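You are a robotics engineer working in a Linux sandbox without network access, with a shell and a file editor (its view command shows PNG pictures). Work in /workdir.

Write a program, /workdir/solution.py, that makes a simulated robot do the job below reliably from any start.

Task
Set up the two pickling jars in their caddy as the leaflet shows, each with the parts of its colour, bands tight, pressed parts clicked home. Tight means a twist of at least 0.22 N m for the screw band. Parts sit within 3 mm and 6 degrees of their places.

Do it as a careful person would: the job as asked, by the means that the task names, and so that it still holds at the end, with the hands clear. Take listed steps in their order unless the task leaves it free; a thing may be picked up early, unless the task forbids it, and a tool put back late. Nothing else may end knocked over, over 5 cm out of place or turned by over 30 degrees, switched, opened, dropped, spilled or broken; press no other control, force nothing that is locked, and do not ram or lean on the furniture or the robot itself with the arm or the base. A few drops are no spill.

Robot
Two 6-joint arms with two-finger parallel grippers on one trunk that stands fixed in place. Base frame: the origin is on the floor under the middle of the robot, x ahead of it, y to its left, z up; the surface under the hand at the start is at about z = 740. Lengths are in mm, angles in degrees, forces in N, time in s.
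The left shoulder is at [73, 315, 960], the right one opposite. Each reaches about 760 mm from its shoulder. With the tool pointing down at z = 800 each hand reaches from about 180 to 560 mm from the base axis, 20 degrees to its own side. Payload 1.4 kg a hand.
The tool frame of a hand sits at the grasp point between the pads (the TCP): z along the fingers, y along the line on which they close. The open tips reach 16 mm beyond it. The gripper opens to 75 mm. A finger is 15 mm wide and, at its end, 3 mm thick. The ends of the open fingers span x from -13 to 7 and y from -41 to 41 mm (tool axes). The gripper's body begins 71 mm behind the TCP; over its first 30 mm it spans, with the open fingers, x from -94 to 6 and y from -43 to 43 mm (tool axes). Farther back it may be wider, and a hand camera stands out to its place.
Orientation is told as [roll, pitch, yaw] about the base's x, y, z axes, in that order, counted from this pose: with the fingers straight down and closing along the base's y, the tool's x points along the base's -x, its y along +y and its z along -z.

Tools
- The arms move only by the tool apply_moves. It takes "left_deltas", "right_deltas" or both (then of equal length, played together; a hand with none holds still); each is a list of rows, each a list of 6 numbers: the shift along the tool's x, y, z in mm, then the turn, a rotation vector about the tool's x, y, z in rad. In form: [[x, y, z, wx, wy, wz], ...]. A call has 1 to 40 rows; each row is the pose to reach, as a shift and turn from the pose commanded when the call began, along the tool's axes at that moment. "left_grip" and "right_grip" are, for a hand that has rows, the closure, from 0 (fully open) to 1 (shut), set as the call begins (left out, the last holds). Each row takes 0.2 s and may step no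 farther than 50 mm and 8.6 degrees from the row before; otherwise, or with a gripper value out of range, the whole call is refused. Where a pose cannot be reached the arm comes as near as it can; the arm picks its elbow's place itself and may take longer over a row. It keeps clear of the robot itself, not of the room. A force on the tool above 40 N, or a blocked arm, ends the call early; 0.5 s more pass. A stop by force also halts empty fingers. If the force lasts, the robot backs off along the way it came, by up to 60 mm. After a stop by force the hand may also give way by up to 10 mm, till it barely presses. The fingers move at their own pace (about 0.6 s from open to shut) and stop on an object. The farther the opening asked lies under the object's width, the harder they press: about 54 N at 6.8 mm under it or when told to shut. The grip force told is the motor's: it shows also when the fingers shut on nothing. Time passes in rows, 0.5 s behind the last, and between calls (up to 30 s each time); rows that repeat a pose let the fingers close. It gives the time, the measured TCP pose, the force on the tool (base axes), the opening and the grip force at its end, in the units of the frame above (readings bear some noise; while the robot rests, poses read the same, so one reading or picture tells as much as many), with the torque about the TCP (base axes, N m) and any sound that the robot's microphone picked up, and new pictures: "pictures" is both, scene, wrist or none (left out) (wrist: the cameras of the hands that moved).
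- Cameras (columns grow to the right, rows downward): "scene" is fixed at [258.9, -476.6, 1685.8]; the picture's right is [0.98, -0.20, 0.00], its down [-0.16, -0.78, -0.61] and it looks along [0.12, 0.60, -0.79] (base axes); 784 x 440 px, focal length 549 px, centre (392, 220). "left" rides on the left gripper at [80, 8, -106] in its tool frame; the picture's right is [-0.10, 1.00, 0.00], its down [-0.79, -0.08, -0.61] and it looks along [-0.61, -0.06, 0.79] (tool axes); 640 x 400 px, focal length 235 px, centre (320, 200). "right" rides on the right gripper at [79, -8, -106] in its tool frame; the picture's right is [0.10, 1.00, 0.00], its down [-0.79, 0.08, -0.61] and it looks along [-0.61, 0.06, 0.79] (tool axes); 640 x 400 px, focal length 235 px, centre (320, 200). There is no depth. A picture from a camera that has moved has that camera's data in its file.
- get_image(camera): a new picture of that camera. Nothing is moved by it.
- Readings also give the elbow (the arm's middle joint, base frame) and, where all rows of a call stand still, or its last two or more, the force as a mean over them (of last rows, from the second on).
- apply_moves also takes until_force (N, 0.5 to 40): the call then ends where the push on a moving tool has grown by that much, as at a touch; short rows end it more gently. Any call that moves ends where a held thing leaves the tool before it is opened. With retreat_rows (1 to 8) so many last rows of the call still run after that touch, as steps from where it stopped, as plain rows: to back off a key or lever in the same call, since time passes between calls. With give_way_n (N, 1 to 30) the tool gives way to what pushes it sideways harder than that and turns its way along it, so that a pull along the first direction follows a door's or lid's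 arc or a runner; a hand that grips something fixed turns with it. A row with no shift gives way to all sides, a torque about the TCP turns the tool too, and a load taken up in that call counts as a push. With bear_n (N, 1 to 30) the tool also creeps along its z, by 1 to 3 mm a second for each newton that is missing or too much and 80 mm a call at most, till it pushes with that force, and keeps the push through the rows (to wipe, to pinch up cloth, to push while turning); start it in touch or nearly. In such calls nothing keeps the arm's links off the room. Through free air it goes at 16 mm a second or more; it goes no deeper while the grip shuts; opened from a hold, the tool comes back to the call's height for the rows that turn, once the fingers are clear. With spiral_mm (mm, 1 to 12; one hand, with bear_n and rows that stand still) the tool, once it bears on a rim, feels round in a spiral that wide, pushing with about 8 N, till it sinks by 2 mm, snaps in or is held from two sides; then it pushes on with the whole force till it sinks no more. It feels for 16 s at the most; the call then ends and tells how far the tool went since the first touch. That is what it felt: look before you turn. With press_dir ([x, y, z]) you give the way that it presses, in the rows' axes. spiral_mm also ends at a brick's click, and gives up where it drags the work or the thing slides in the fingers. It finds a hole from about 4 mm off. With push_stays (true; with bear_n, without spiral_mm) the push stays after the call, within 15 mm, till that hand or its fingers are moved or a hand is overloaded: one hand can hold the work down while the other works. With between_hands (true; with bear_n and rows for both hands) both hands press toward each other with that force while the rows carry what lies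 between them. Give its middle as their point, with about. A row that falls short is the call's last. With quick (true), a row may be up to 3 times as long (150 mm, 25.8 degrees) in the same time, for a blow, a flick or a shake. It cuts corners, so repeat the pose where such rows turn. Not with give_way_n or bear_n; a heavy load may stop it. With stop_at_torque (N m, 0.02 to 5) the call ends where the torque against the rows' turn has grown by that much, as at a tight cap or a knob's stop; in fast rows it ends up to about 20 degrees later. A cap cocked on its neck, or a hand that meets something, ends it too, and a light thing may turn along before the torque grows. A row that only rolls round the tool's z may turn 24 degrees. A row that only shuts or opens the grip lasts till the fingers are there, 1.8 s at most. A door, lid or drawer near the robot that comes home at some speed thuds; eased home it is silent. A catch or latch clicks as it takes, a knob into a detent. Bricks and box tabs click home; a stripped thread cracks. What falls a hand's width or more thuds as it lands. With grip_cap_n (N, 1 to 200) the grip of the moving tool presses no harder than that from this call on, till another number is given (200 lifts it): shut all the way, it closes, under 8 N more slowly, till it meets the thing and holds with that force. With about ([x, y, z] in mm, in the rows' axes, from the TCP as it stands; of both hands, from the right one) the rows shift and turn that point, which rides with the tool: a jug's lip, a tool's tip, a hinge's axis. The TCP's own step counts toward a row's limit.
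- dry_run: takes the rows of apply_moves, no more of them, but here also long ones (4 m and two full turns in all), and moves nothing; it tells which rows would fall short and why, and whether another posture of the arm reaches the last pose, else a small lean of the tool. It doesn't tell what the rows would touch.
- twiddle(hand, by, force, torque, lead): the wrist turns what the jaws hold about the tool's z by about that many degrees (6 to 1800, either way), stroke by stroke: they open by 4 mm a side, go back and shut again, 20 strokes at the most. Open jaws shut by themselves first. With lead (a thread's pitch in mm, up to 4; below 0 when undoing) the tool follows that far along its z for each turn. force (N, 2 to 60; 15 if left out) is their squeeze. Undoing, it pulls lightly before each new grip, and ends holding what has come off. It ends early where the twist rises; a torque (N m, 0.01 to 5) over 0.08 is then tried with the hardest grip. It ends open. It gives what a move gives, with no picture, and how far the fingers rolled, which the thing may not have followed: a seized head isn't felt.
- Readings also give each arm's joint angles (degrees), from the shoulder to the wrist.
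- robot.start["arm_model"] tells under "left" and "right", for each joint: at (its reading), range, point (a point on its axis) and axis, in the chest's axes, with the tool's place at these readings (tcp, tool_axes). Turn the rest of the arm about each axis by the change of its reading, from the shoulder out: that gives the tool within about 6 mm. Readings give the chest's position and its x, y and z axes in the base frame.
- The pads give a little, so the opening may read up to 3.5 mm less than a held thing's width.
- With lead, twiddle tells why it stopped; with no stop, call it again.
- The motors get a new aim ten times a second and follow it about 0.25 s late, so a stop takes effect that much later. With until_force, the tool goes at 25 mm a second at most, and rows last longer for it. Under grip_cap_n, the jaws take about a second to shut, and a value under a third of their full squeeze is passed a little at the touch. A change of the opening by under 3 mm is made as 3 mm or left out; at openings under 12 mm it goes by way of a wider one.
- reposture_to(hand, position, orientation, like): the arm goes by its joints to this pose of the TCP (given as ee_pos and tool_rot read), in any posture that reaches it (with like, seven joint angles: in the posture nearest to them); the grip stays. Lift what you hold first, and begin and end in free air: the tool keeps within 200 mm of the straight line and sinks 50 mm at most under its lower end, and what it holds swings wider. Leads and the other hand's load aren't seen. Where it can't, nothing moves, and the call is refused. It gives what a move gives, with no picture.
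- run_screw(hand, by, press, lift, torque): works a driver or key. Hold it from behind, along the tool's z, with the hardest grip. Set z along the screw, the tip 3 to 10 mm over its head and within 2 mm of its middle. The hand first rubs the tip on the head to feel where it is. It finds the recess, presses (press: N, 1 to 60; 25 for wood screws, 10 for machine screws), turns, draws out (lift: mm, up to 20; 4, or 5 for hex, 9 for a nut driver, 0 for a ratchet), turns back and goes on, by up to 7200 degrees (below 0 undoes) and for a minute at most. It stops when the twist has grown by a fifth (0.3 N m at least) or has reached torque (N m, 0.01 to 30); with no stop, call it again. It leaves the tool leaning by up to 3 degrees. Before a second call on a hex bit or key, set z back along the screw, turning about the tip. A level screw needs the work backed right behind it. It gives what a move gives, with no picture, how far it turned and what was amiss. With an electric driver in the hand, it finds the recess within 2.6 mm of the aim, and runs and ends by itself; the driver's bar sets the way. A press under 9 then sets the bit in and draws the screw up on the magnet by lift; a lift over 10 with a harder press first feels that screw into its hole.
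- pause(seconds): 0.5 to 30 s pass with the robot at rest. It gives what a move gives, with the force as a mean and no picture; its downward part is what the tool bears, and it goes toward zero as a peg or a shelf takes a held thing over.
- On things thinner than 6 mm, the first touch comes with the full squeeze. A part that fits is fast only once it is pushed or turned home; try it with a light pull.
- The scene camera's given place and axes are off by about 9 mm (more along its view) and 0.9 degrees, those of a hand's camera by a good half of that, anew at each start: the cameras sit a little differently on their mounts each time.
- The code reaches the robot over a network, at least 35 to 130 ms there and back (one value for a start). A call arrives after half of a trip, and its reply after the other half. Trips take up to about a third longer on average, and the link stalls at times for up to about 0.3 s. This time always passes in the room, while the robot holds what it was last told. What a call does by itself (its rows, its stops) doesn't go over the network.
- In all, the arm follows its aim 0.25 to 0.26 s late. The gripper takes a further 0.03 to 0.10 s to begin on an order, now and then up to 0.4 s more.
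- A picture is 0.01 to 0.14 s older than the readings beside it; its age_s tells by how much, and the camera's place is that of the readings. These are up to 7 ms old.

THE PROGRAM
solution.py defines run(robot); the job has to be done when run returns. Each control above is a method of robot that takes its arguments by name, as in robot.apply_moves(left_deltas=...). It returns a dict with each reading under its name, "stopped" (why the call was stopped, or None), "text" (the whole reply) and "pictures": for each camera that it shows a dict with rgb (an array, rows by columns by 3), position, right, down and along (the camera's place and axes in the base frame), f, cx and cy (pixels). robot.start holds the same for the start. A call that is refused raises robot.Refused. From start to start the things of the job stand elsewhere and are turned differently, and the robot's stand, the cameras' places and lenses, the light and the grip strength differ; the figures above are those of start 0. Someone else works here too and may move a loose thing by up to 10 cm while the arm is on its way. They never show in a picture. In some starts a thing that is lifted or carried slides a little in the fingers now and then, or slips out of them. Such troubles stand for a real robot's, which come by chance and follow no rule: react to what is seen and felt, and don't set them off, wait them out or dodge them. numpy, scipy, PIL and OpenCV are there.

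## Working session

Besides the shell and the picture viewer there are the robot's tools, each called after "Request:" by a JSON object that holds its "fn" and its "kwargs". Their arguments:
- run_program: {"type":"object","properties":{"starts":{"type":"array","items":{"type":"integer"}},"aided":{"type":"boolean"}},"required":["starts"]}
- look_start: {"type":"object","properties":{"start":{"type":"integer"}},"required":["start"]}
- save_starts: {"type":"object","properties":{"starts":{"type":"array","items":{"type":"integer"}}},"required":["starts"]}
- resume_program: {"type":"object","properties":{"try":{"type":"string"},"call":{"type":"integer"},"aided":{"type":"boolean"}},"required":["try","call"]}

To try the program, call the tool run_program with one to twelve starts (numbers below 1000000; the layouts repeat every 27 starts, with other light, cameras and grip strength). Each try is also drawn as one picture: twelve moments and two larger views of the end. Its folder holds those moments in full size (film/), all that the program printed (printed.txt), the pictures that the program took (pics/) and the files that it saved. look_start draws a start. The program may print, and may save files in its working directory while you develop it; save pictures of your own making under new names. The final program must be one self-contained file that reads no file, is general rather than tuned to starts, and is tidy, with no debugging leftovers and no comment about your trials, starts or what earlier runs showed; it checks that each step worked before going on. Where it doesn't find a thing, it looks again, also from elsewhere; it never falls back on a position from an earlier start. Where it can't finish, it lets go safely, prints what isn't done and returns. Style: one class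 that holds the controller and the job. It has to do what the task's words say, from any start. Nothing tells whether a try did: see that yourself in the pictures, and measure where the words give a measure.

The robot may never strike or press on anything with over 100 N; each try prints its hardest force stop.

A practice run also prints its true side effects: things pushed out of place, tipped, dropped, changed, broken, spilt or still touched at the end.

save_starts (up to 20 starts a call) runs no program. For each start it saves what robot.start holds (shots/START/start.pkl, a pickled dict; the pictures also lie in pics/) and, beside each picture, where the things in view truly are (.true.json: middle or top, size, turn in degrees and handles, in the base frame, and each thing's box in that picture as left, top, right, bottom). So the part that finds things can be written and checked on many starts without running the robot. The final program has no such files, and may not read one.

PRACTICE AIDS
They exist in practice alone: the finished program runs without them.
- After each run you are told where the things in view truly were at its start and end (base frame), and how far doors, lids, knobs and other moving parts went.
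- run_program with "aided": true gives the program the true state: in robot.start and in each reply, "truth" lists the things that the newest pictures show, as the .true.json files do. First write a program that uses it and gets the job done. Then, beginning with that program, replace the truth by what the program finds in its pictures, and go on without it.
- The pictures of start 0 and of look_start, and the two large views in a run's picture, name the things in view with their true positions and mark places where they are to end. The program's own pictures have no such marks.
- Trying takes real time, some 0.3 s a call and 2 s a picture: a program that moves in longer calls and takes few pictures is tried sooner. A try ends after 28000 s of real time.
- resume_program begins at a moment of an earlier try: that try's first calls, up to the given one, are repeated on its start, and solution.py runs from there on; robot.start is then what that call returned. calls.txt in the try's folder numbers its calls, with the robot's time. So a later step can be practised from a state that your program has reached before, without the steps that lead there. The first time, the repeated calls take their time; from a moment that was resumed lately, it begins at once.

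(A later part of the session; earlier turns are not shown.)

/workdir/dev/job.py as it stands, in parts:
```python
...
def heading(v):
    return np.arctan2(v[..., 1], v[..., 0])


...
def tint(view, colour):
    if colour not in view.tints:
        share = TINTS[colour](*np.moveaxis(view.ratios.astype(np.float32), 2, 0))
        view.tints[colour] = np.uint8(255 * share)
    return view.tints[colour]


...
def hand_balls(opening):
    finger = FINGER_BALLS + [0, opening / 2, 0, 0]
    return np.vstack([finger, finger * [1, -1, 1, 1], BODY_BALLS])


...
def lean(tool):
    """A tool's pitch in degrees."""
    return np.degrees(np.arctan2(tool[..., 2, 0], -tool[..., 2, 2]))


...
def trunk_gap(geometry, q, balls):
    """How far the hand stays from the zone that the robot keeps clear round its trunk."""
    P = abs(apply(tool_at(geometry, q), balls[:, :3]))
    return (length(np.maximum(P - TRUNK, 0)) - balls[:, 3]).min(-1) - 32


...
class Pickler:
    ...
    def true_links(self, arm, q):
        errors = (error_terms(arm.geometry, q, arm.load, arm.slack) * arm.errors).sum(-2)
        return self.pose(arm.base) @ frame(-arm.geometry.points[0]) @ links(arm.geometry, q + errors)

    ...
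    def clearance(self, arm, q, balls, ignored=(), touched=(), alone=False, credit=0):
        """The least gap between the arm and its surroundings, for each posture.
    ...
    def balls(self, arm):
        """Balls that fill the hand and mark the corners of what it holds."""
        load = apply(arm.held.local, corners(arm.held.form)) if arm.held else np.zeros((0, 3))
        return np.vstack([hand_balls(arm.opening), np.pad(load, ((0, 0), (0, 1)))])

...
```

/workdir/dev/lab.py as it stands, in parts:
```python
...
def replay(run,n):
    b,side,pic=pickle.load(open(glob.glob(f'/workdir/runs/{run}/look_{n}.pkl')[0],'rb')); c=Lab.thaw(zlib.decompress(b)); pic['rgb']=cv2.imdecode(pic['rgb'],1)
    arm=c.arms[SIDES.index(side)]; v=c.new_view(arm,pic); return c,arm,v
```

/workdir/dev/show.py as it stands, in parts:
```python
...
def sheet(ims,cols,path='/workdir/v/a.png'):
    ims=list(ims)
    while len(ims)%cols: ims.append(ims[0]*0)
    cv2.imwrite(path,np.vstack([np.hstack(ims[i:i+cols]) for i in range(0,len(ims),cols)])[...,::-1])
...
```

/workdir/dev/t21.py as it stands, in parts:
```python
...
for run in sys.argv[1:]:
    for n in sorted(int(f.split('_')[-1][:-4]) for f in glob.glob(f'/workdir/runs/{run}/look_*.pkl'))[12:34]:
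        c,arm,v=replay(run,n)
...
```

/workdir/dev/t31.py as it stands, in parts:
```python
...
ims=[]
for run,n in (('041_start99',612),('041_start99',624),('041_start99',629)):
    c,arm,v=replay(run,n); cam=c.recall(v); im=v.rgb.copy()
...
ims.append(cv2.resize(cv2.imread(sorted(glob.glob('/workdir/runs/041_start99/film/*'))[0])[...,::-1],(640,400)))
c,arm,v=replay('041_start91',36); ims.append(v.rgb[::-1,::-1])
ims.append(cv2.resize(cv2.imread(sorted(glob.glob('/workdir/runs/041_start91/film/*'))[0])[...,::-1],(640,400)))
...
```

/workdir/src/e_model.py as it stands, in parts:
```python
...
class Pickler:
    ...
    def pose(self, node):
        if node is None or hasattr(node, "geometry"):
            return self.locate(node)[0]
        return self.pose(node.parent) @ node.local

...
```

View /workdir/v/a.png

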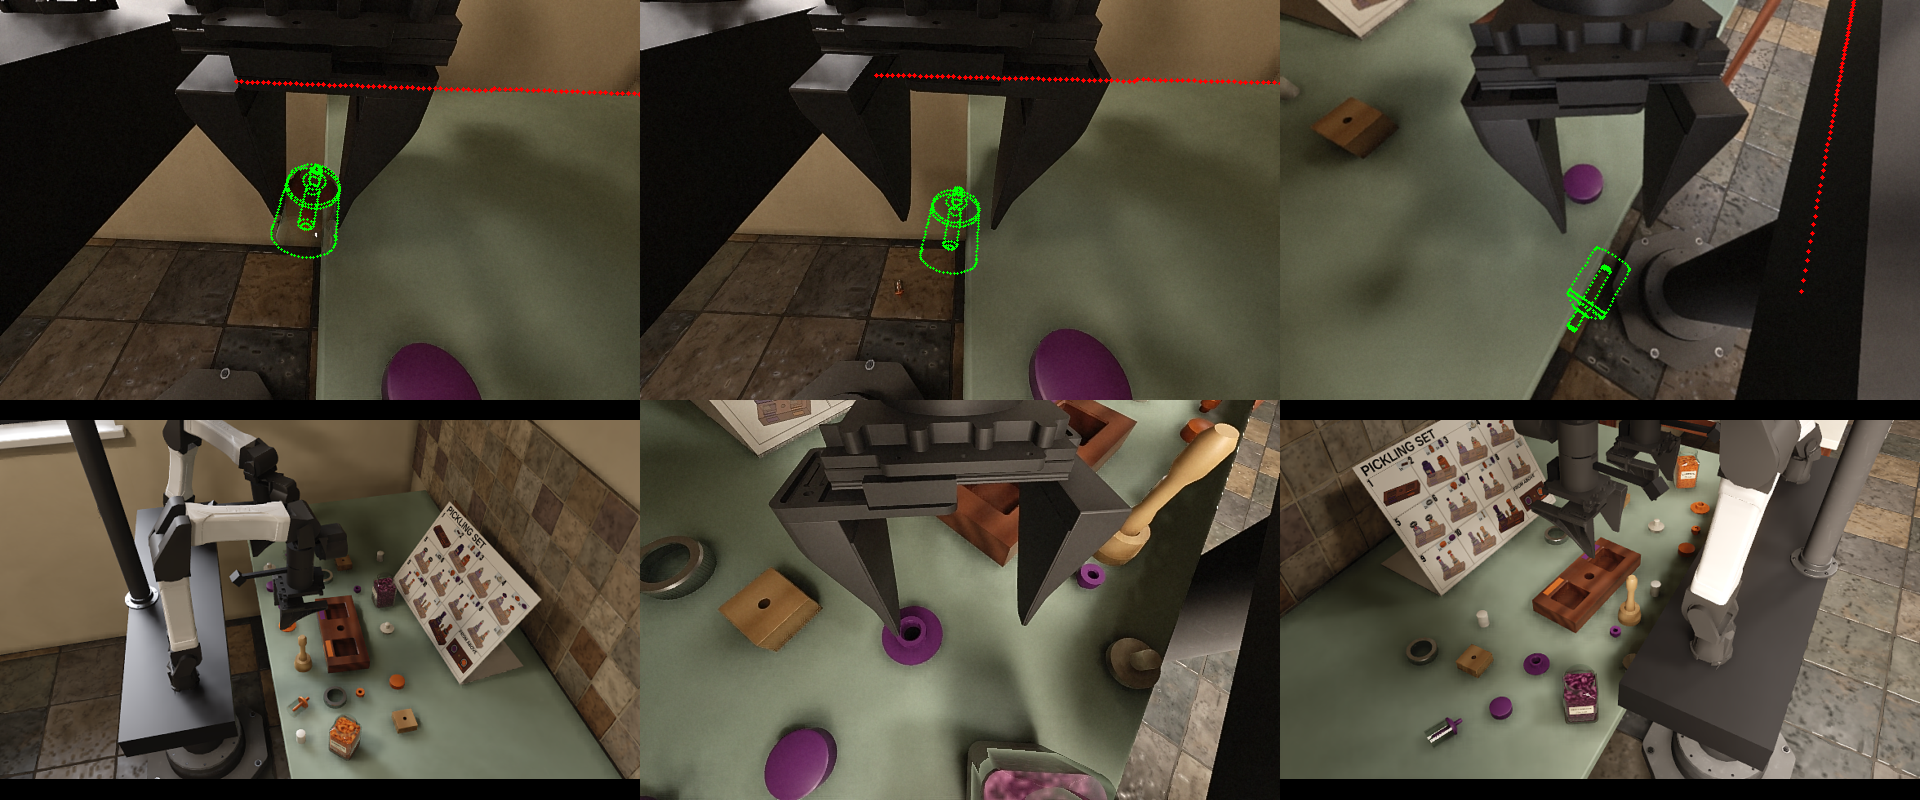

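```bash
cd /workdir; cat src/c_vision.py; cat dev/cache.py; ls v/cache | wc -l; ls v/cache | head -80 | tr '\n' ' '
```

```text
# ---------------------------------------------------------------- pictures

# How far a pixel is of a colour, from its log red/green, log blue/green and log brightness,
# each counted from that of the table.
TINTS = {
    "table": lambda r, b, l: ramp(r, 0.06, 0.03) * ramp(b, 0.15, 0.08),
    "purple": lambda r, b, l: ramp(np.minimum(r, b), 0.1, 0.4),
    "orange": lambda r, b, l: ramp(np.minimum(r - 0.1, -b), 0.15, 0.45),
    "carrot": lambda r, b, l: ramp(r, 0.15, 0.35) * ramp(b, -0.05, -0.2),
    "cabbage": lambda r, b, l: ramp(r, 0.1, 0.3) * ramp(b, -0.05, 0.1),
    "brown": lambda r, b, l: ramp(r, 0.25, 0.45),
    "wood": lambda r, b, l: ramp(r, 0.1, 0.22) * ramp(r, 0.55, 0.45) * ramp(b, -0.1, -0.22),
    "white": lambda r, b, l: ramp(r, 0.02, 0.06) * ramp(r, 0.38, 0.3) * ramp(b, -0.19, -0.11) * ramp(l, -0.7, -0.4),
    "dark": lambda r, b, l: ramp(l, -0.6, -1.0) * ramp(r, 0.0, 0.05) * ramp(r, 0.4, 0.3),
    "metal": lambda r, b, l: ramp(r, 0.03, 0.11) * ramp(r, 0.45, 0.35) * ramp(abs(b), 0.3, 0.2),
}


def develop(view, green):
    """Gives a view its colour ratios, counted from the table's colour nearby; returns the table's mean colour."""
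    logs = np.log(cv2.GaussianBlur(view.rgb.astype(np.float32), (0, 0), 0.7) + 4)
    ratios = np.dstack([logs[..., 0] - logs[..., 1], logs[..., 2] - logs[..., 1], logs.mean(2)])
    lit = ~view.mask & (view.rgb[..., 1] > 24)
    greenest = min(np.percentile(ratios[..., 0] + ~lit, 3), green[0] + 0.05)
    table = lit & (ratios[..., 0] < greenest + 0.05) & (abs(ratios[..., 1] - green[1]) < 0.2)
    if table.sum() > 4000:
        green = np.median(ratios[table], axis=0)
    ratios -= green
    for _ in range(5):
        table = lit & (ratios[..., 0] < 0.035) & (abs(ratios[..., 1]) < 0.2)
        small = cv2.resize(np.dstack([ratios * table[..., None], table]).astype(np.float32), None,
                           fx=0.125, fy=0.125, interpolation=cv2.INTER_AREA)
        small = cv2.GaussianBlur(small, (0, 0), 2.5)
        ratios -= cv2.resize(small[..., :3] / (small[..., 3:] + 0.1), table.shape[::-1])
    view.ratios, view.tints = ratios.astype(np.float16), {}
    return green


def tint(view, colour):
    if colour not in view.tints:
        share = TINTS[colour](*np.moveaxis(view.ratios.astype(np.float32), 2, 0))
        view.tints[colour] = np.uint8(255 * share)
    return view.tints[colour]


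def project(view, P):
    return P[..., :2] / np.maximum(P[..., 2:], 5) * view.f + view.centre


def sample(image, uv):
    """Interpolated values at pixels given as rows x columns x 2; zero outside the image."""
    return cv2.remap(image, uv.astype(np.float32), None, cv2.INTER_LINEAR).astype(np.float32)


def in_sight(view, P, masked=True):
    """Which points, given in the camera's frame, lie in the picture and not behind the gripper."""
    uv = project(view, P)
    size = np.array(view.mask.shape[::-1])
    column, row = np.moveaxis(np.clip(uv, 0, size - 1).astype(int), -1, 0)
    return (P[..., 2] > 20) & ((uv > 4) & (uv < size - 5)).all(-1) & ~(view.mask[row, column] & masked)


def silhouette(view, pieces, A):
    """The pixels that convex pieces cover when their pose in the camera's frame is A."""
    image = np.zeros(view.mask.shape, np.uint8)
    for points, value in pieces:
        P = apply(A, points)
        if P[:, 2].max() > 20:
            uv = np.clip(project(view, P), -2000, 2000)
            outward = uv - uv.mean(0)
            hull = cv2.convexHull(np.int32(16 * uv - 8 * outward / (length(outward)[:, None] + 0.5)))
            cv2.fillConvexPoly(image, hull, value, shift=4)
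    return image


def grown(image, pixels):
    return cv2.dilate(np.uint8(image), np.ones((2 * pixels + 1,) * 2, np.uint8)) > 0


def gripper_mask(view, tool, opening):
    """The pixels that the gripper covers when its pose in the camera's frame is tool."""
    body = np.array(list(product((7, -94), (-45, 45), (-62, -100))) + list(product((-15,), (-35, 35), (-150,))))
    return grown(silhouette(view, finger_patches(opening) + [(body, 1)], tool), 3)


def pixel_rates(view, A, points, tangents):
    """Pixels and normals of outline points, and how far along the normals a step of the pose moves them."""
    P = apply(A, points)
    uv = project(view, P)
    along = project(view, P + 0.1 * tangents @ A[:3, :3].T) - uv
    normal = along[:, ::-1] * [1, -1] / (length(along)[:, None] + 1e-9)
    rate = np.c_[normal, -(normal * P[:, :2]).sum(1) / P[:, 2]] * view.f / P[:, 2:] @ A[:3, :3]
    return uv, normal, np.c_[rate, np.cross(points, rate)]


def colour_steps(share, uv, inward, reach):
    """Offsets along inward to where a colour begins, and how clearly it does."""
    offsets = np.arange(-reach, reach + 0.1, 0.5)
    profile = sample(share, uv[:, None] + np.arange(-reach - 3, reach + 3.1, 0.5)[:, None] * inward[:, None]) / 255
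    total = np.cumsum(profile, axis=1)
    rise = (total[:, 12:] - 2 * total[:, 6:-6] + total[:, :-12]) / 6
    best = (rise * np.exp(-0.5 * (offsets / reach) ** 2)).argmax(1)
    return offsets[best] + 0.25, ramp(rise[np.arange(len(best)), best], 0.15, 0.6)


def edge_steps(view, uv, normal, reach):
    """Offsets along normal to the nearest edge, and how clear it is."""
    offsets = np.arange(-reach - 1.5, reach + 1.6, 0.5)
    line = uv[:, None] + offsets[:, None] * normal[:, None]
    along = (normal[:, ::-1] * [1, -1])[:, None]
    profile = np.sqrt(sum(sample(view.rgb, line + k * along) for k in (-1, 0, 1)) / 3 + 2)
    slope = profile[:, 4:] + profile[:, 3:-1] - profile[:, 1:-3] - profile[:, :-4]
    grey = slope.mean(-1, keepdims=True)
    strength = np.sqrt(grey[..., 0] ** 2 + 4 * ((slope - grey) ** 2).mean(-1)) / 2
    before, here, after, offsets = strength[:, :-2], strength[:, 1:-1], strength[:, 2:], offsets[3:-3]
    score = ((here >= before) & (here >= after)) * np.minimum(here, 1.5) * np.exp(-0.5 * (offsets / (0.6 * reach)) ** 2)
    best = np.arange(len(uv)), score.argmax(1)
    fine = (before - after)[best] / np.minimum((before - 2 * here + after)[best], -1e-6) / 4
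    return offsets[best[1]] + np.clip(fine, -0.25, 0.25), (score[best] > 0) * ramp(here[best], 0.25, 0.85)


def on_edges(view, P, tangents):
    """How clearly each outline point, given in the camera's frame, lies on an edge of the picture."""
    if len(P) == 0:
        return np.zeros(0)
    offsets, clear = edge_steps(view, *pixel_rates(view, np.eye(4), P, tangents)[:2], 1.5)
    return clear * (abs(offsets) < 0.8)


def sides(view, pieces, A, points, tangents):
    """For outline points, the sign of the normal that leads into the silhouette; zero off its border."""
    uv, normal, _ = pixel_rates(view, A, points, tangents)
    cover = sample(255 * silhouette(view, pieces, A), uv[:, None] + [[1.5], [-1.5]] * normal[:, None])
    return np.round((cover[:, 0] - cover[:, 1]) / 255)


def edges(view, form, A):
    """Points and tangents of the edges that a shape may show; glass shows its silhouette alone."""
    eye = inverse(A)[:3, 3]
    spacing = 3.5 * length(eye - form.middle) / view.f
    points, tangents = outline(form.solids, form.lines, eye, spacing)
    if form.glass:
        more, along = outline(form.glass, [], eye, spacing)
        border = sides(view, patches(form.glass), A, more, along) != 0
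        return np.vstack([points, more[border]]), np.vstack([tangents, along[border]])
    return points, tangents


def fit(view, form, colour, A, expected, covariance, visible, coarse=True):
    """Fits a shape to the picture, from the pose A on and held toward the expected one.

    A coarse fit goes by the colour first, and is left out where the nearest edges would do as well.
    Gives the pose, the quadratic form of its fit there, the share of the outline that lies on
    edges and the share that has the right colour inside; None if too little of it is in sight.
    """
    points = np.vstack([piece for piece, _ in form.tinted])[::7]
    points = points[in_sight(view, apply(A, points), False)]
    if len(points) == 0:
        return None
    rates = pixel_rates(view, A, points, np.cross(points - form.middle, inverse(A)[:3, 3]) / 1e4)[2]
    reach = min(3 * np.sqrt((rates @ covariance * rates).sum(1).mean()), 16) * coarse
    if coarse and reach < 3:
        return None
    reaches = [round(r) for r in (reach, reach * 0.6, reach * 0.35, 3.0) if 3 <= r <= reach] + [2.0, 1.5, 1.5]
    for turn, reach in enumerate(reaches):
        if turn == 0 or reach == 2:
            points, tangents = edges(view, form, A)
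            seen = visible(points, A)
            if seen.sum() < 12:
                return None
            points, tangents = points[seen], tangents[seen]
            side = sides(view, form.tinted, A, points, tangents) * (points[:, 2] > form.clear_above)
        uv, normal, rates = pixel_rates(view, A, points, tangents)
        if reach > 2:
            offsets, clear = colour_steps(tint(view, colour), uv, side[:, None] * normal, reach)
            offsets = offsets * side
        else:
            offsets, clear = edge_steps(view, uv, normal, reach)
        done, step = pose_to_step(inverse(expected) @ A), np.zeros(6)
        for scale in (reach, reach / 2, reach / 3):
            weight = clear / (1 + ((offsets - rates @ step) / scale) ** 2) / (0.4 * reach) ** 2
            H, b = rates.T * weight @ rates, rates.T @ (weight * offsets)
            step = covariance @ np.linalg.solve(np.eye(6) + H @ covariance, b + H @ done) - done
        A = A @ step_to_pose(step)
    inner = (uv + 2 * side[:, None] * normal)[side != 0]
    coloured, bare = (sample(tint(view, c), inner[None]).mean() / 255 for c in (colour, "table")) if len(inner) > 5 else (1, 0)
    support = np.mean(clear * (abs(offsets - rates @ step) < 0.8))
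    damping = np.linalg.inv(np.eye(6) + H @ doubt(0.1 + length(A[:3, 3]) / 1200, 0.3 + 20 / form.bound))
    return Record(A=A, H=damping @ H, b=damping @ (b - H @ step), count=len(points), coloured=coloured,
                  support=support, merit=support - 0.35 - 0.6 * max(0.5 - max(coloured, 0.35 * (1 - bare)), 0))


def misfit(fitted, expected, covariance):
    """How unlikely a fit is, in squared spreads, for a pose that was expected with this covariance."""
    offset = pose_to_step(inverse(fitted.A) @ expected)
    pull = fitted.b - fitted.H @ offset
    cost = offset @ fitted.H @ offset - 2 * fitted.b @ offset
    return cost - pull @ covariance @ np.linalg.solve(np.eye(6) + fitted.H @ covariance, pull)


def on_plane(view, camera, uv, height):
    way = (uv - view.centre) / view.f @ camera[:3, :2].T + camera[:3, 2]
    return camera[:3, 3] + way * (height - camera[2, 3]) / np.minimum(way[..., 2:], -1e-3)


def sightings(view, camera, form, colour, stances, ignored):
    """Poses on the table at which a shape, in one of its stances, covers a patch of its colour."""
    patches = np.uint8((tint(view, colour) > 127) & ~ignored)
    count, labels, boxes, centres = cv2.connectedComponentsWithStats(patches)
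    found = []
    for label in range(1, count):
        left, top, width, height, area = boxes[label]
        height_of_middle = TABLE + apply(stances[0], form.middle[None])[0, 2]
        spot = on_plane(view, camera, centres[label], height_of_middle)
        size = 2 * form.bound * view.f / max(apply(inverse(camera), spot[None])[0, 2], 20)
        if area < 25 or length(spot - camera[:3, 3]) > 750 or not 0.3 * size < np.hypot(width, height) < 2.4 * size:
            continue
        corner = np.maximum([left, top] - np.int32(size / 2), 0)
        window = np.s_[corner[1]:top + height + int(size / 2), corner[0]:left + width + int(size / 2)]
        part = Record(f=view.f, centre=view.centre - corner, mask=ignored[window])
        patch, tried = labels[window] == label, []
        if tint(view, "table")[window][grown(patch, 5) & ~grown(patch, 2)].mean() < 60:
            continue
        for stance in stances:
            place = spot * [1, 1, 0] + TABLE * UP
            for _ in range(3):
                pose = frame(place) @ stance
                whole = silhouette(part, form.tinted, inverse(camera) @ pose) > 0
                cover = whole & ~part.mask
                if not cover.any():
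                    break
                middle = np.argwhere(cover).mean(0)[::-1]
                place = place + spot - on_plane(part, camera, middle, height_of_middle)
            else:
                hit = (cover & patch).sum()
                overlap = hit / (cover.sum() + area - hit)
                framed = in_sight(view, apply(inverse(camera) @ pose, corners(form)), False)
                shown = cover.sum() / whole.sum() * framed.mean()
                tried.append(Record(view=view, camera=camera, pose=pose, overlap=overlap, shown=shown, area=area))
        best = max(tried, key=lambda t: t.overlap, default=None)
        if best and best.overlap > 0.3 and best.shown > 0.5:
            best.pixels = np.nonzero(labels == label)
            found.append(best)
    return found

# cache.py RUN.. : replays surveys and keeps model + views for quick tests
from sv import *
os.makedirs('/workdir/v/cache',exist_ok=True)
def cached(run):
    c,views=pickle.load(open(f'/workdir/v/cache/{run}.pkl','rb'))
    for t in c.things: t.form=SHAPES[t.kind]
    for v in views: v.tints={}
    return c,views
if __name__=='__main__':
  for run in sys.argv[1:]:
    c,views=survey_views(run); views=views[:12]; c.make_sense(views)
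    for v in views: v.tints={}
    pickle.dump((c,views),open(f'/workdir/v/cache/{run}.pkl','wb'))
35
024_start13.pkl 024_start19.pkl 024_start25.pkl 025_start0.pkl 025_start1.pkl 025_start2.pkl 025_start3.pkl 025_start4.pkl 025_start5.pkl 025_start6.pkl 025_start7.pkl 026_start10.pkl 026_start11.pkl 026_start12.pkl 026_start14.pkl 026_start15.pkl 026_start16.pkl 026_start8.pkl 026_start9.pkl 027_start17.pkl 027_start18.pkl 027_start20.pkl 027_start21.pkl 027_start22.pkl 027_start23.pkl 027_start24.pkl 027_start26.pkl 028_start28.pkl 028_start29.pkl 028_start32.pkl 028_start33.pkl 028_start34.pkl 028_start35.pkl 028_start37.pkl 028_start46.pkl 
```

```bash
cd /workdir/dev; cat > t32.py <<'E'
from lab import *
import re
ims=[]
for run in ('041_start99','041_start91'):
    ns=sorted(int(re.findall(r'look_(\d+)',f)[0]) for f in glob.glob(f'/workdir/runs/{run}/look_*.pkl'))[:12]
    for n in ns:
        c,arm,v=replay(run,n); im=v.rgb.copy()
        if run.endswith('99'): im[tint(v,'table')>200]=(0,255,0)
        ims.append(cv2.resize(im[::-1,::-1],(320,200)))
sheet(ims,6)
E
python t32.py; grep -h 'survey missing' ../runs/04[1]*/log.txt ../runs/039*/log.txt | sed -E 's/ p.jar\[.*//' 
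```

```text
survey missing [] table [ 570. -200.  780.  920.]
survey missing [] table [ 616.22 -249.55  747.78  983.76]
survey missing [] table [-210.  780.  930.  570.]
survey missing ['p.jar'] table [-170.  520.  880.  830.]
survey missing [] table [-250.  780.  980.  580.]
survey missing [] table [ 528.79 -175.71  826.31  892.56]
survey missing [] table [-260.  720.  990.  630.]
survey missing [] table [-100.  430.  990.  930.]
survey missing [] table [ 520. -270.  830.  990.]
survey missing [] table [ 520. -230.  830.  940.]
survey missing [] table [ 570. -210.  780.  930.]
survey missing [] table [525.35 -96.6  832.42 988.84]
survey missing [] table [-330.  730. 1060.  620.]
survey missing [] table [-310.  880. 1060.  480.]
survey missing [] table [-210.  480.  920.  870.]
survey missing [] table [-270.  720.  990.  630.]
survey missing [] table [ 870. -220.  480.  940.]
survey missing [] table [ 483.51 -300.61  874.99 1034.73]
survey missing [] table [ 681.69 -219.14  675.98  945.11]
survey missing [] table [ 627.23 -223.99  723.06  943.55]
survey missing [] table [ 470. -260.  880.  980.]
survey missing [] table [ 470. -100.  870.  930.]
survey missing [] table [ 920. -260.  420.  970.]
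survey missing [] table [-220.  830.  950.  530.]
```

View /workdir/v/a.png

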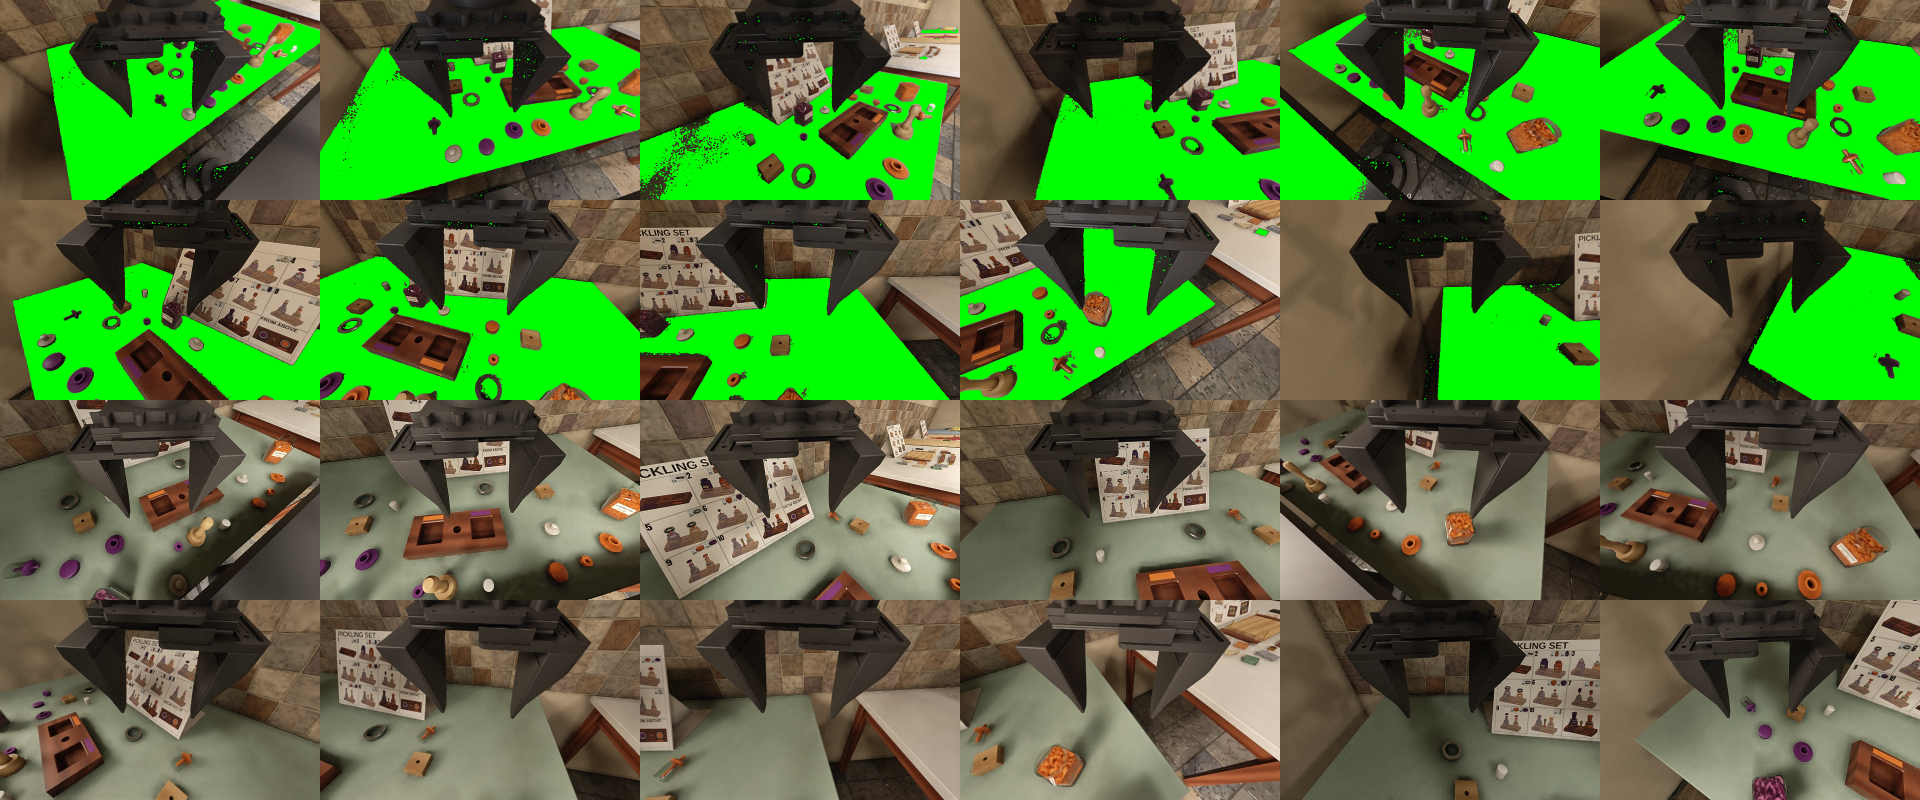

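```bash
cd /workdir; grep -n 'survey missing' runs/041_start93/log.txt | cut -c1-700; grep -E 'o.airlock' runs/041_start93/log.txt | grep -E 'plan|MISHAP|LOST|FOUND|look|IDENT|DONE|BARR' | sed -E 's/look ([0-9]+):.*(o.airlock[^ ]*\([^)]*\))/look \1 \2/' | cut -c1-130 | awk 'NR<=36 || NR>150' | head -70; echo; grep -B22 -A8 'passed its limit' runs/041_start101/log.txt | cut -c1-200 | head -50
```

```text
11:survey missing [] table [ 528.79 -175.71  826.31  892.56] p.jar[503.  59.] o.jar[ 525. -296.] p.weight[ 217. -366.] o.weight[ 220. -238.] p.lid[418.  84.] o.lid[ 324. -376.] p.band[323. 146.] o.band[ 388. -514.] p.grommet[320. -81.] o.grommet[ 387. -303.] p.airlock[425. 300.] o.airlock[ 391. -603.] p.bell[ 532. -534.] o.bell[528.  -9.] p.cap[261. -68.] o.cap[ 249. -486.] .caddy[ 429. -121.] .tamper[ 241. -150.] .holder[ 241. -151.] .block[451. 161.] .block[ 468. -443.] [array([ 0., -4., -4.,  4.]), array([-3.,  0., -4., -4.])]
   look 41: p.grommet(58,1.00,0.86) FOUND o.airlock [ 391. -603.  757.]
   look 45 o.airlock!(93,0.36,0.39)
   look 55 o.airlock!(112,0.18,0.38)
   look 57 o.airlock!(97,0.41,0.34)
   look 63 o.airlock!(82,0.31,0.37)
   look 192 o.airlock!(128,0.15,0.31)
   look 194 o.airlock!(141,0.17,0.42)
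   look 202 o.airlock!(116,0.39,0.40)
   look 243 o.airlock!(186,0.08,0.24)
   look 245 o.airlock!(75,0.61,0.24)
   look 252 o.airlock!(184,0.08,0.23)
 plan o.airlock right cost 8.1 [ 390. -651.  765.] yaw -96 lean -5 -> RELAY [ 323. -325.  765.] yaw -60 lean -5 (8.0s)
   look 516 o.airlock!(241,0.39,0.17)
MISHAP [516] o.airlock: things stand otherwise than planned ['pick']
 plan o.airlock right cost 8.5 [ 397. -659.  764.] yaw -75 lean -25 -> RELAY [282. 204. 764.] yaw 60 lean -25 (7.8s)
   look 520 o.airlock(239,0.51,0.40)
   look 523 o.airlock(253,0.41,0.41)
MISHAP [527] o.airlock: the fingers missed it ['pick', 'g', 'close_on']
   look 533 o.airlock!(185,0.52,0.30)
 plan o.airlock right cost 9.2 [ 393. -666.  765.] yaw -75 lean -5 -> RELAY [345.  83. 765.] yaw 30 lean -5 (7.6s)
   look 536 o.airlock(227,0.61,0.45)
   look 539 o.airlock(269,0.53,0.37)
MISHAP [544] o.airlock: the fingers missed it ['pick', 'g', 'close_on']
   look 550 o.airlock!(191,0.51,0.31)
 plan o.airlock right cost 9.7 [ 394. -662.  763.] yaw -74 lean -40 -> RELAY [322. 283. 763.] yaw 60 lean -40 (7.4s)
   look 557 o.airlock(232,0.34,0.45)
   look 559 o.airlock!(244,0.26,0.45)
MISHAP [567] o.airlock: the fingers missed it ['pick', 'g', 'close_on']
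   look 573 o.airlock!(183,0.47,0.24)
   look 576 o.airlock!(181,0.52,0.31)
 plan o.airlock right cost 9.7 [ 397. -661.  765.] yaw -68 lean -15 -> RELAY [345.  83. 765.] yaw 30 lean -15 (7.5s)
   look 579 o.airlock(239,0.52,0.43)
   look 581 o.airlock(265,0.42,0.44)
MISHAP [585] o.airlock: the fingers missed it ['pick', 'g', 'close_on']
   look 591 o.airlock!(184,0.53,0.33)
 plan o.airlock right cost 12.0 [ 397. -662.  765.] yaw -68 lean -5 -> RELAY [345.  83. 765.] yaw 30 lean -5 (7.6s)
   look 1043 o.airlock(174,0.58,0.71)
 DONE o.airlock [-0.5 -0.4  0.9] tilt 0.9 
   look 1062 o.airlock(160,0.64,0.75) o.bell(82,0.90,0.72) off [ 1.9 -1.3 48.8] tilt 1.0
   look 1071 o.airlock(155,0.64,0.76) o.bell(82,0.93,0.70) off [ 1.2 -0.6 37.9] tilt 0.1
   look 1076 o.airlock(150,0.64,0.73) o.bell(82,0.93,0.74) off [ 1.1 -0.8 36.9] tilt 0.2
   look 1081 o.airlock(141,0.64,0.78) o.bell(82,0.93,0.74) off [-0.1 -2.8 36.6] tilt 0.8
   look 1086 o.airlock(151,0.63,0.79) o.bell(82,0.93,0.72) off [ 1.1 -0.3 36.6] tilt 0.2
   look 1095 o.airlock(116,0.68,0.85) o.bell(82,0.94,0.70) off [ 1.  -0.7 16.5] tilt 0.5
   look 1100 o.airlock(124,0.68,0.89) o.bell(82,0.94,0.69) off [ 1.9 -0.3 17.9] tilt 0.1
   look 1105 o.airlock(124,0.69,0.84) o.bell(82,0.95,0.68) off [ 0.8  0.3 18.6] tilt 0.0
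   look 1109 o.airlock(115,0.63,0.84) o.bell(71,1.00,0.70)
   look 1191 o.airlock(99,0.41,0.78) o.cap(121,0.93,0.66) off [ 3.  -1.6 27.3] tilt 0.4
   look 1200 o.airlock(99,0.47,0.78) o.cap(121,0.94,0.64) off [ 1.9  0.3 15.8] tilt 0.0
   look 1205 o.airlock(97,0.51,0.79) o.cap(121,0.94,0.66) off [ 1.3 -0.6 14.9] tilt 0.1
   look 1210 o.airlock(98,0.47,0.79) o.cap(121,0.91,0.67) off [ 1.7 -0.5 15.3] tilt 0.2
   look 1215 o.airlock(97,0.49,0.75) o.cap(121,0.94,0.66) off [ 0.9 -0.1 14.7] tilt 0.1
   look 1228 o.airlock(68,0.34,0.79) o.cap(104,0.97,0.73)
   look 1445 o.airlock(114,0.57,0.73) p.cap(107,0.95,0.53) o.cap(115,0.45,0.56) .tamper(173,0.83,0.66) off [ 3.5 -0.8 40.4] tilt 0
   look 1454 o.airlock(123,0.60,0.79) p.cap(71,0.97,0.68) o.cap(81,0.67,0.57) .tamper(173,0.77,0.65) off [ 1.6  1.6 28.2] tilt 0.1
   look 1459 o.airlock(124,0.60,0.88) p.cap(61,0.99,0.68) o.cap(73,0.70,0.63) .tamper(173,0.75,0.62) off [ 1.9  0.4 26.5] tilt 0.2
   look 1464 o.airlock(124,0.62,0.86) p.cap(61,1.00,0.68) o.cap(72,0.67,0.60) .tamper(173,0.75,0.65) off [ 2.2  1.4 26.5] tilt 0.1
   look 1469 o.airlock(123,0.61,0.76) p.cap(70,0.97,0.72) o.cap(79,0.62,0.61) .tamper(173,0.75,0.61) off [ 0.8  1.8 28.2] tilt 0.2
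   look 1483 o.airlock(124,0.61,0.87) p.cap(62,0.98,0.70) o.cap(73,0.66,0.66) .tamper(173,0.83,0.68) off [ 2.1  0.5 27. ] tilt 0.2
   look 1488 o.airlock(125,0.60,0.86) p.cap(62,0.99,0.70) o.cap(75,0.67,0.61) .tamper(173,0.83,0.67) off [ 1.7  1.1 27.1] tilt 0.1
   look 1493 o.airlock(124,0.56,0.82) p.cap(55,0.98,0.76) o.cap(66,0.70,0.70) .tamper(173,0.81,0.66) off [ 1.7 -1.2 25.4] tilt 0.2
   look 1496 o.airlock(122,0.57,0.88) p.cap(56,0.96,0.68) o.cap(76,0.63,0.64) .tamper(173,0.86,0.68) off [ 0.5 -0.5 27.1] tilt 0.1
   look 1505 o.airlock(104,0.55,0.75) p.cap(89,0.98,0.56) o.cap(99,0.53,0.63) .tamper(121,0.89,0.76)

    glide 60 miss [ 4.9  -3.28 -3.09] 3.5 F [-2.7 -3.  -4.3]
    glide 61 miss [ 5.05 -1.64 -2.43] 3.6 F [-1.6 -1.2 -3.3]
  settle [57-61] 2 4 off [  0.1 -11.4  30.9] tilt 3.5 F [-1.6 -1.2 -3.3] Mz 0.06 w 49.4
    glide 62 miss [ 4.99 -2.82 -4.3 ] 3.6 F [-0.5 -1.4 -3. ]
    glide 63 miss [ 5.34 -2.83 -2.69] 3.4 F [-3.4 -2.5 -3.7]
    glide 64 miss [ 4.57 -2.5  -4.42] 3.4 F [-2.  -1.3 -4.5]
    glide 65 miss [ 5.71 -1.98 -2.89] 3.7 F [-2.  -2.4 -4.5]
  settle [61-65] 0.7 1.5 off [ -0.1 -12.3  25. ] tilt 3.6 F [-2.  -2.4 -4.5] Mz -0.03 w 49.4
   look 66: o.jar(329,0.95,0.64) off [  0.7 -12.3  27.7] tilt 4.5
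    glide 67 miss [ 5.96 -3.09 -2.94] 3.3 F [-3.1 -2.7 -4.7]
    glide 68 miss [ 5.26 -3.38 -4.58] 3.5 F [-2.2 -3.1 -3.8]
    glide 69 miss [ 6.18 -1.74 -2.59] 3.7 F [-1.9 -0.3 -3.6]
    glide 70 miss [ 4.83 -2.3  -3.88] 3.5 F [-2.9 -2.8 -4.7]
  settle [66-70] 0.7 1.5 off [ -1.1 -11.1  24. ] tilt 3.4 F [-2.9 -2.8 -4.7] Mz 0.05 w 49.4
   look 71: o.jar(333,0.93,0.68) off [ -0.5 -10.6  24.4] tilt 4.0
    glide 72 miss [ 6.52 -2.24 -2.17] 3.7 F [-1.7 -1.9 -3.7]
    glide 73 miss [ 6.48 -2.89 -4.17] 3.5 F [-2.  -2.3 -4.6]
    glide 74 miss [ 4.99 -2.83 -3.82] 3.3 F [-2.3 -1.7 -3.5]
    glide 75 miss [ 5.66 -1.51 -3.27] 3.3 F [-1.5 -1.9 -4.7]
  settle [71-75] 0.7 1.5 off [  0.4 -11.4  24.5] tilt 3.2 F [-1.5 -1.9 -4.7] Mz 0.05 w 49.4
   look 76: o.jar(333,0.93,0.69) off [  0.1 -11.1  24.4] tilt 3.4
    glide 77 miss [ 4.2  -2.66 -4.98] 3.3 F [-3.3 -2.1 -4.4]
   [78] stopped in row 2 (right hand): the force on the tool passed its limit at 40 N (the readings are from after the stop); the commanded pose is now the measured one
MISHAP [78] o.jar: stopped in row 2 (right hand): the force on the tool passed its limit at 40 N (the readings are from after the stop); the commanded pose is now the measured one ['g', 'insert', 'lin
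    glide 83 miss [0.69 0.74 0.6 ] 0.3 F [-0.5 -1.  -3.5]
  recover [78-83] off [  2.7 -11.2  45.9] tilt 3.4 F [-0.5 -1.  -3.5] Mz -0.03 w 49.4
== o.jar at call 83 t 192.1 real 43175
 plan o.jar right cost 6.1 held -> RELAY [ 379. -538.  845.] yaw -61 lean -25 (8.8s)
   look 86: o.jar(332,0.83,0.64)
    glide 87 miss [ 0.87 -2.16  3.56] 0.6 F [ 0.7 -0.3 -2.9]
    glide 88 miss [ 0.62 -0.9   1.29] 0.4 F [-1.1 -0.8 -1.1]
  settle [86-88] 3 3  F [-1.1 -0.8 -1.1] Mz 0.01 w 49.4
```

```bash
cd /workdir; awk '/== o.jar/,/passed its limit/' runs/041_start101/log.txt | head -32 | cut -c1-200; cd dev; cat > t33.py <<'E'
from lab import *
np.set_printoptions(precision=1,suppress=True,linewidth=200)
for n in (66,71,76):
    c,arm,v=replay('041_start101',n); T=c.pose(arm)
    print(n,arm.side,'q',np.degrees(arm.q),'lead',np.degrees(arm.command-arm.q),'tool',T[:3,3],'yaw',(np.degrees(heading(T[:3,1]))-90).round(),'lean',lean(T).round(),'trunk',trunk_gap(arm.geometry,arm.q,c.balls(arm)).round(),'clear',c.clearance(arm,arm.q,hand_balls(50)).round(),'elbow',c.true_links(arm,arm.q)[2:4,:3,3].ravel())
E
python t33.py; grep -E 'FOUND o.airl|LOST o.airl' ../runs/041_start93/log.txt | cut -c1-150; W=320 python zoom.py o.airlock 70 041_start93:41 516 520 523 533 539
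```

```text
== o.jar at call 30 t 62.7 real 43032
  inspect [ 585. -208.  782.]
   look 32:
 plan o.jar right cost 6.7 [ 577. -225.  846.] yaw 84 lean -28 -> seat [452.  31. 858.] yaw -31 lean -30 (0.1s)
   look 38: o.jar(295,0.97,0.70)
    glide 39 miss [-1.94  0.58 -4.13] 0.9 F [-0.8 -1.1  0.5]
  settle [38-39] 3 10  F [-0.8 -1.1  0.5] Mz 0.02 w 66.0
    glide 40 miss [-0.52  0.63 -4.72] 0.9 F [ 3.4 -0.6  0.5]
   look 41: o.jar(337,0.94,0.73)
    glide 42 miss [-1.34  1.36 -3.42] 0.7 F [ 3.8 -0.5 -0.4]
    glide 43 miss [-2.23  0.52 -3.68] 0.6 F [ 0.7  0.4 -1.2]
    glide 44 miss [-0.37  0.47  0.88] 0.1 F [-2.7  0.3  0.3]
  settle [41-44] 1.0 0.9 6  F [-2.7  0.3  0.3] Mz 0.01 w 66.0
  close_on [41-46]  F [-2.3  0.6 -0.3] Mz 0.0 w 49.4
    glide 47 miss [ 8.98 -0.55  1.72] 2.2 F [-1.3  0.4 -4.2]
   look 48: o.jar(331,0.96,0.68) p.weight!(36,0.48,0.34) .tamper!(76,0.53,0.09) .block!(15,0.11,0.36)
 plan o.jar right cost 3.7 held -> seat [456.  33. 859.] yaw -31 lean -30 (0.0s)
   [49] stopped in row 13 (right hand): the arm was blocked; the commanded pose is now the measured one
MISHAP [49] o.jar: stopped in row 13 (right hand): the arm was blocked; the commanded pose is now the measured one ['g', 'insert', 'travel', 'follow', 'send']
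    glide 54 miss [15.73  1.59 21.07] 6.5 F [-27.4  -5.2   1.4]
  recover [49-54]  F [-27.4  -5.2   1.4] Mz -0.04 w 49.4
== o.jar at call 54 t 139.7 real 43100
 plan o.jar right cost 6.7 held -> seat [456.  33. 859.] yaw -31 lean -30 (0.0s)
   look 57: o.jar(331,0.96,0.71) .tamper!(36,0.18,0.17) off [  2.7 -13.9  28.7] tilt 4.2
    glide 58 miss [ 4.63 -3.37 -6.17] 3.3 F [-2.5 -0.9 -4.6]
    glide 59 miss [ 5.57 -3.27 -3.89] 3.6 F [-1.7 -0.9 -4.7]
    glide 60 miss [ 4.9  -3.28 -3.09] 3.5 F [-2.7 -3.  -4.3]
    glide 61 miss [ 5.05 -1.64 -2.43] 3.6 F [-1.6 -1.2 -3.3]
  settle [57-61] 2 4 off [  0.1 -11.4  30.9] tilt 3.5 F [-1.6 -1.2 -3.3] Mz 0.06 w 49.4
    glide 62 miss [ 4.99 -2.82 -4.3 ] 3.6 F [-0.5 -1.4 -3. ]
    glide 63 miss [ 5.34 -2.83 -2.69] 3.4 F [-3.4 -2.5 -3.7]
    glide 64 miss [ 4.57 -2.5  -4.42] 3.4 F [-2.  -1.3 -4.5]
66 right q [ 43.6  49.4 -35.  -30.3 -24.7 -75.9] lead [ -0.1   3.8 -11.    8.4   1.3  -1.7] tool [457.7  28.9 883. ] yaw -31.0 lean -30.0 trunk 158.0 clear 45.0 elbow [ 224.4 -140.4 1116.1  404.5   36.2 1121.6]
71 right q [ 43.2  49.7 -34.9 -30.4 -23.6 -75.3] lead [ -0.1   3.6 -10.7   8.    1.5  -1.7] tool [457.1  28.3 879.8] yaw -30.0 lean -29.0 trunk 158.0 clear 45.0 elbow [ 226.  -140.7 1115.1  407.3   34.7 1119.4]
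76 right q [ 42.5  50.1 -35.6 -30.2 -22.2 -74.7] lead [  0.1   3.2 -10.2   7.7   1.1  -1.8] tool [458.6  28.7 880. ] yaw -30.0 lean -27.0 trunk 161.0 clear 45.0 elbow [ 228.2 -141.4 1113.7  411.    32.3 1120.3]
   look 41: p.grommet(58,1.00,0.86) FOUND o.airlock [ 391. -603.  757.]
```

```bash
cd /workdir; ls; wc -l src/*.py; cat build.sh; cat dev/wrapper.py
```

```text
build.sh
dev
pics
runs
shots
solution.py
src
src_v1
src_v2
src_v3
src_v4
start0
v
   178 src/a_head.py
   158 src/b_shapes.py
   246 src/c_vision.py
    78 src/d_hand.py
   537 src/e_model.py
   230 src/f_move.py
   170 src/g_plan.py
   305 src/h_work.py
   207 src/i_job.py
  2109 total
#!/bin/sh
cat /workdir/src/[a-z]_*.py > /workdir/dev/job.py
import sys; sys.path.insert(0,'/workdir/dev')
from lab import *
Lab.verbose=2
def run(robot): Lab(Counter(robot)).work()
```

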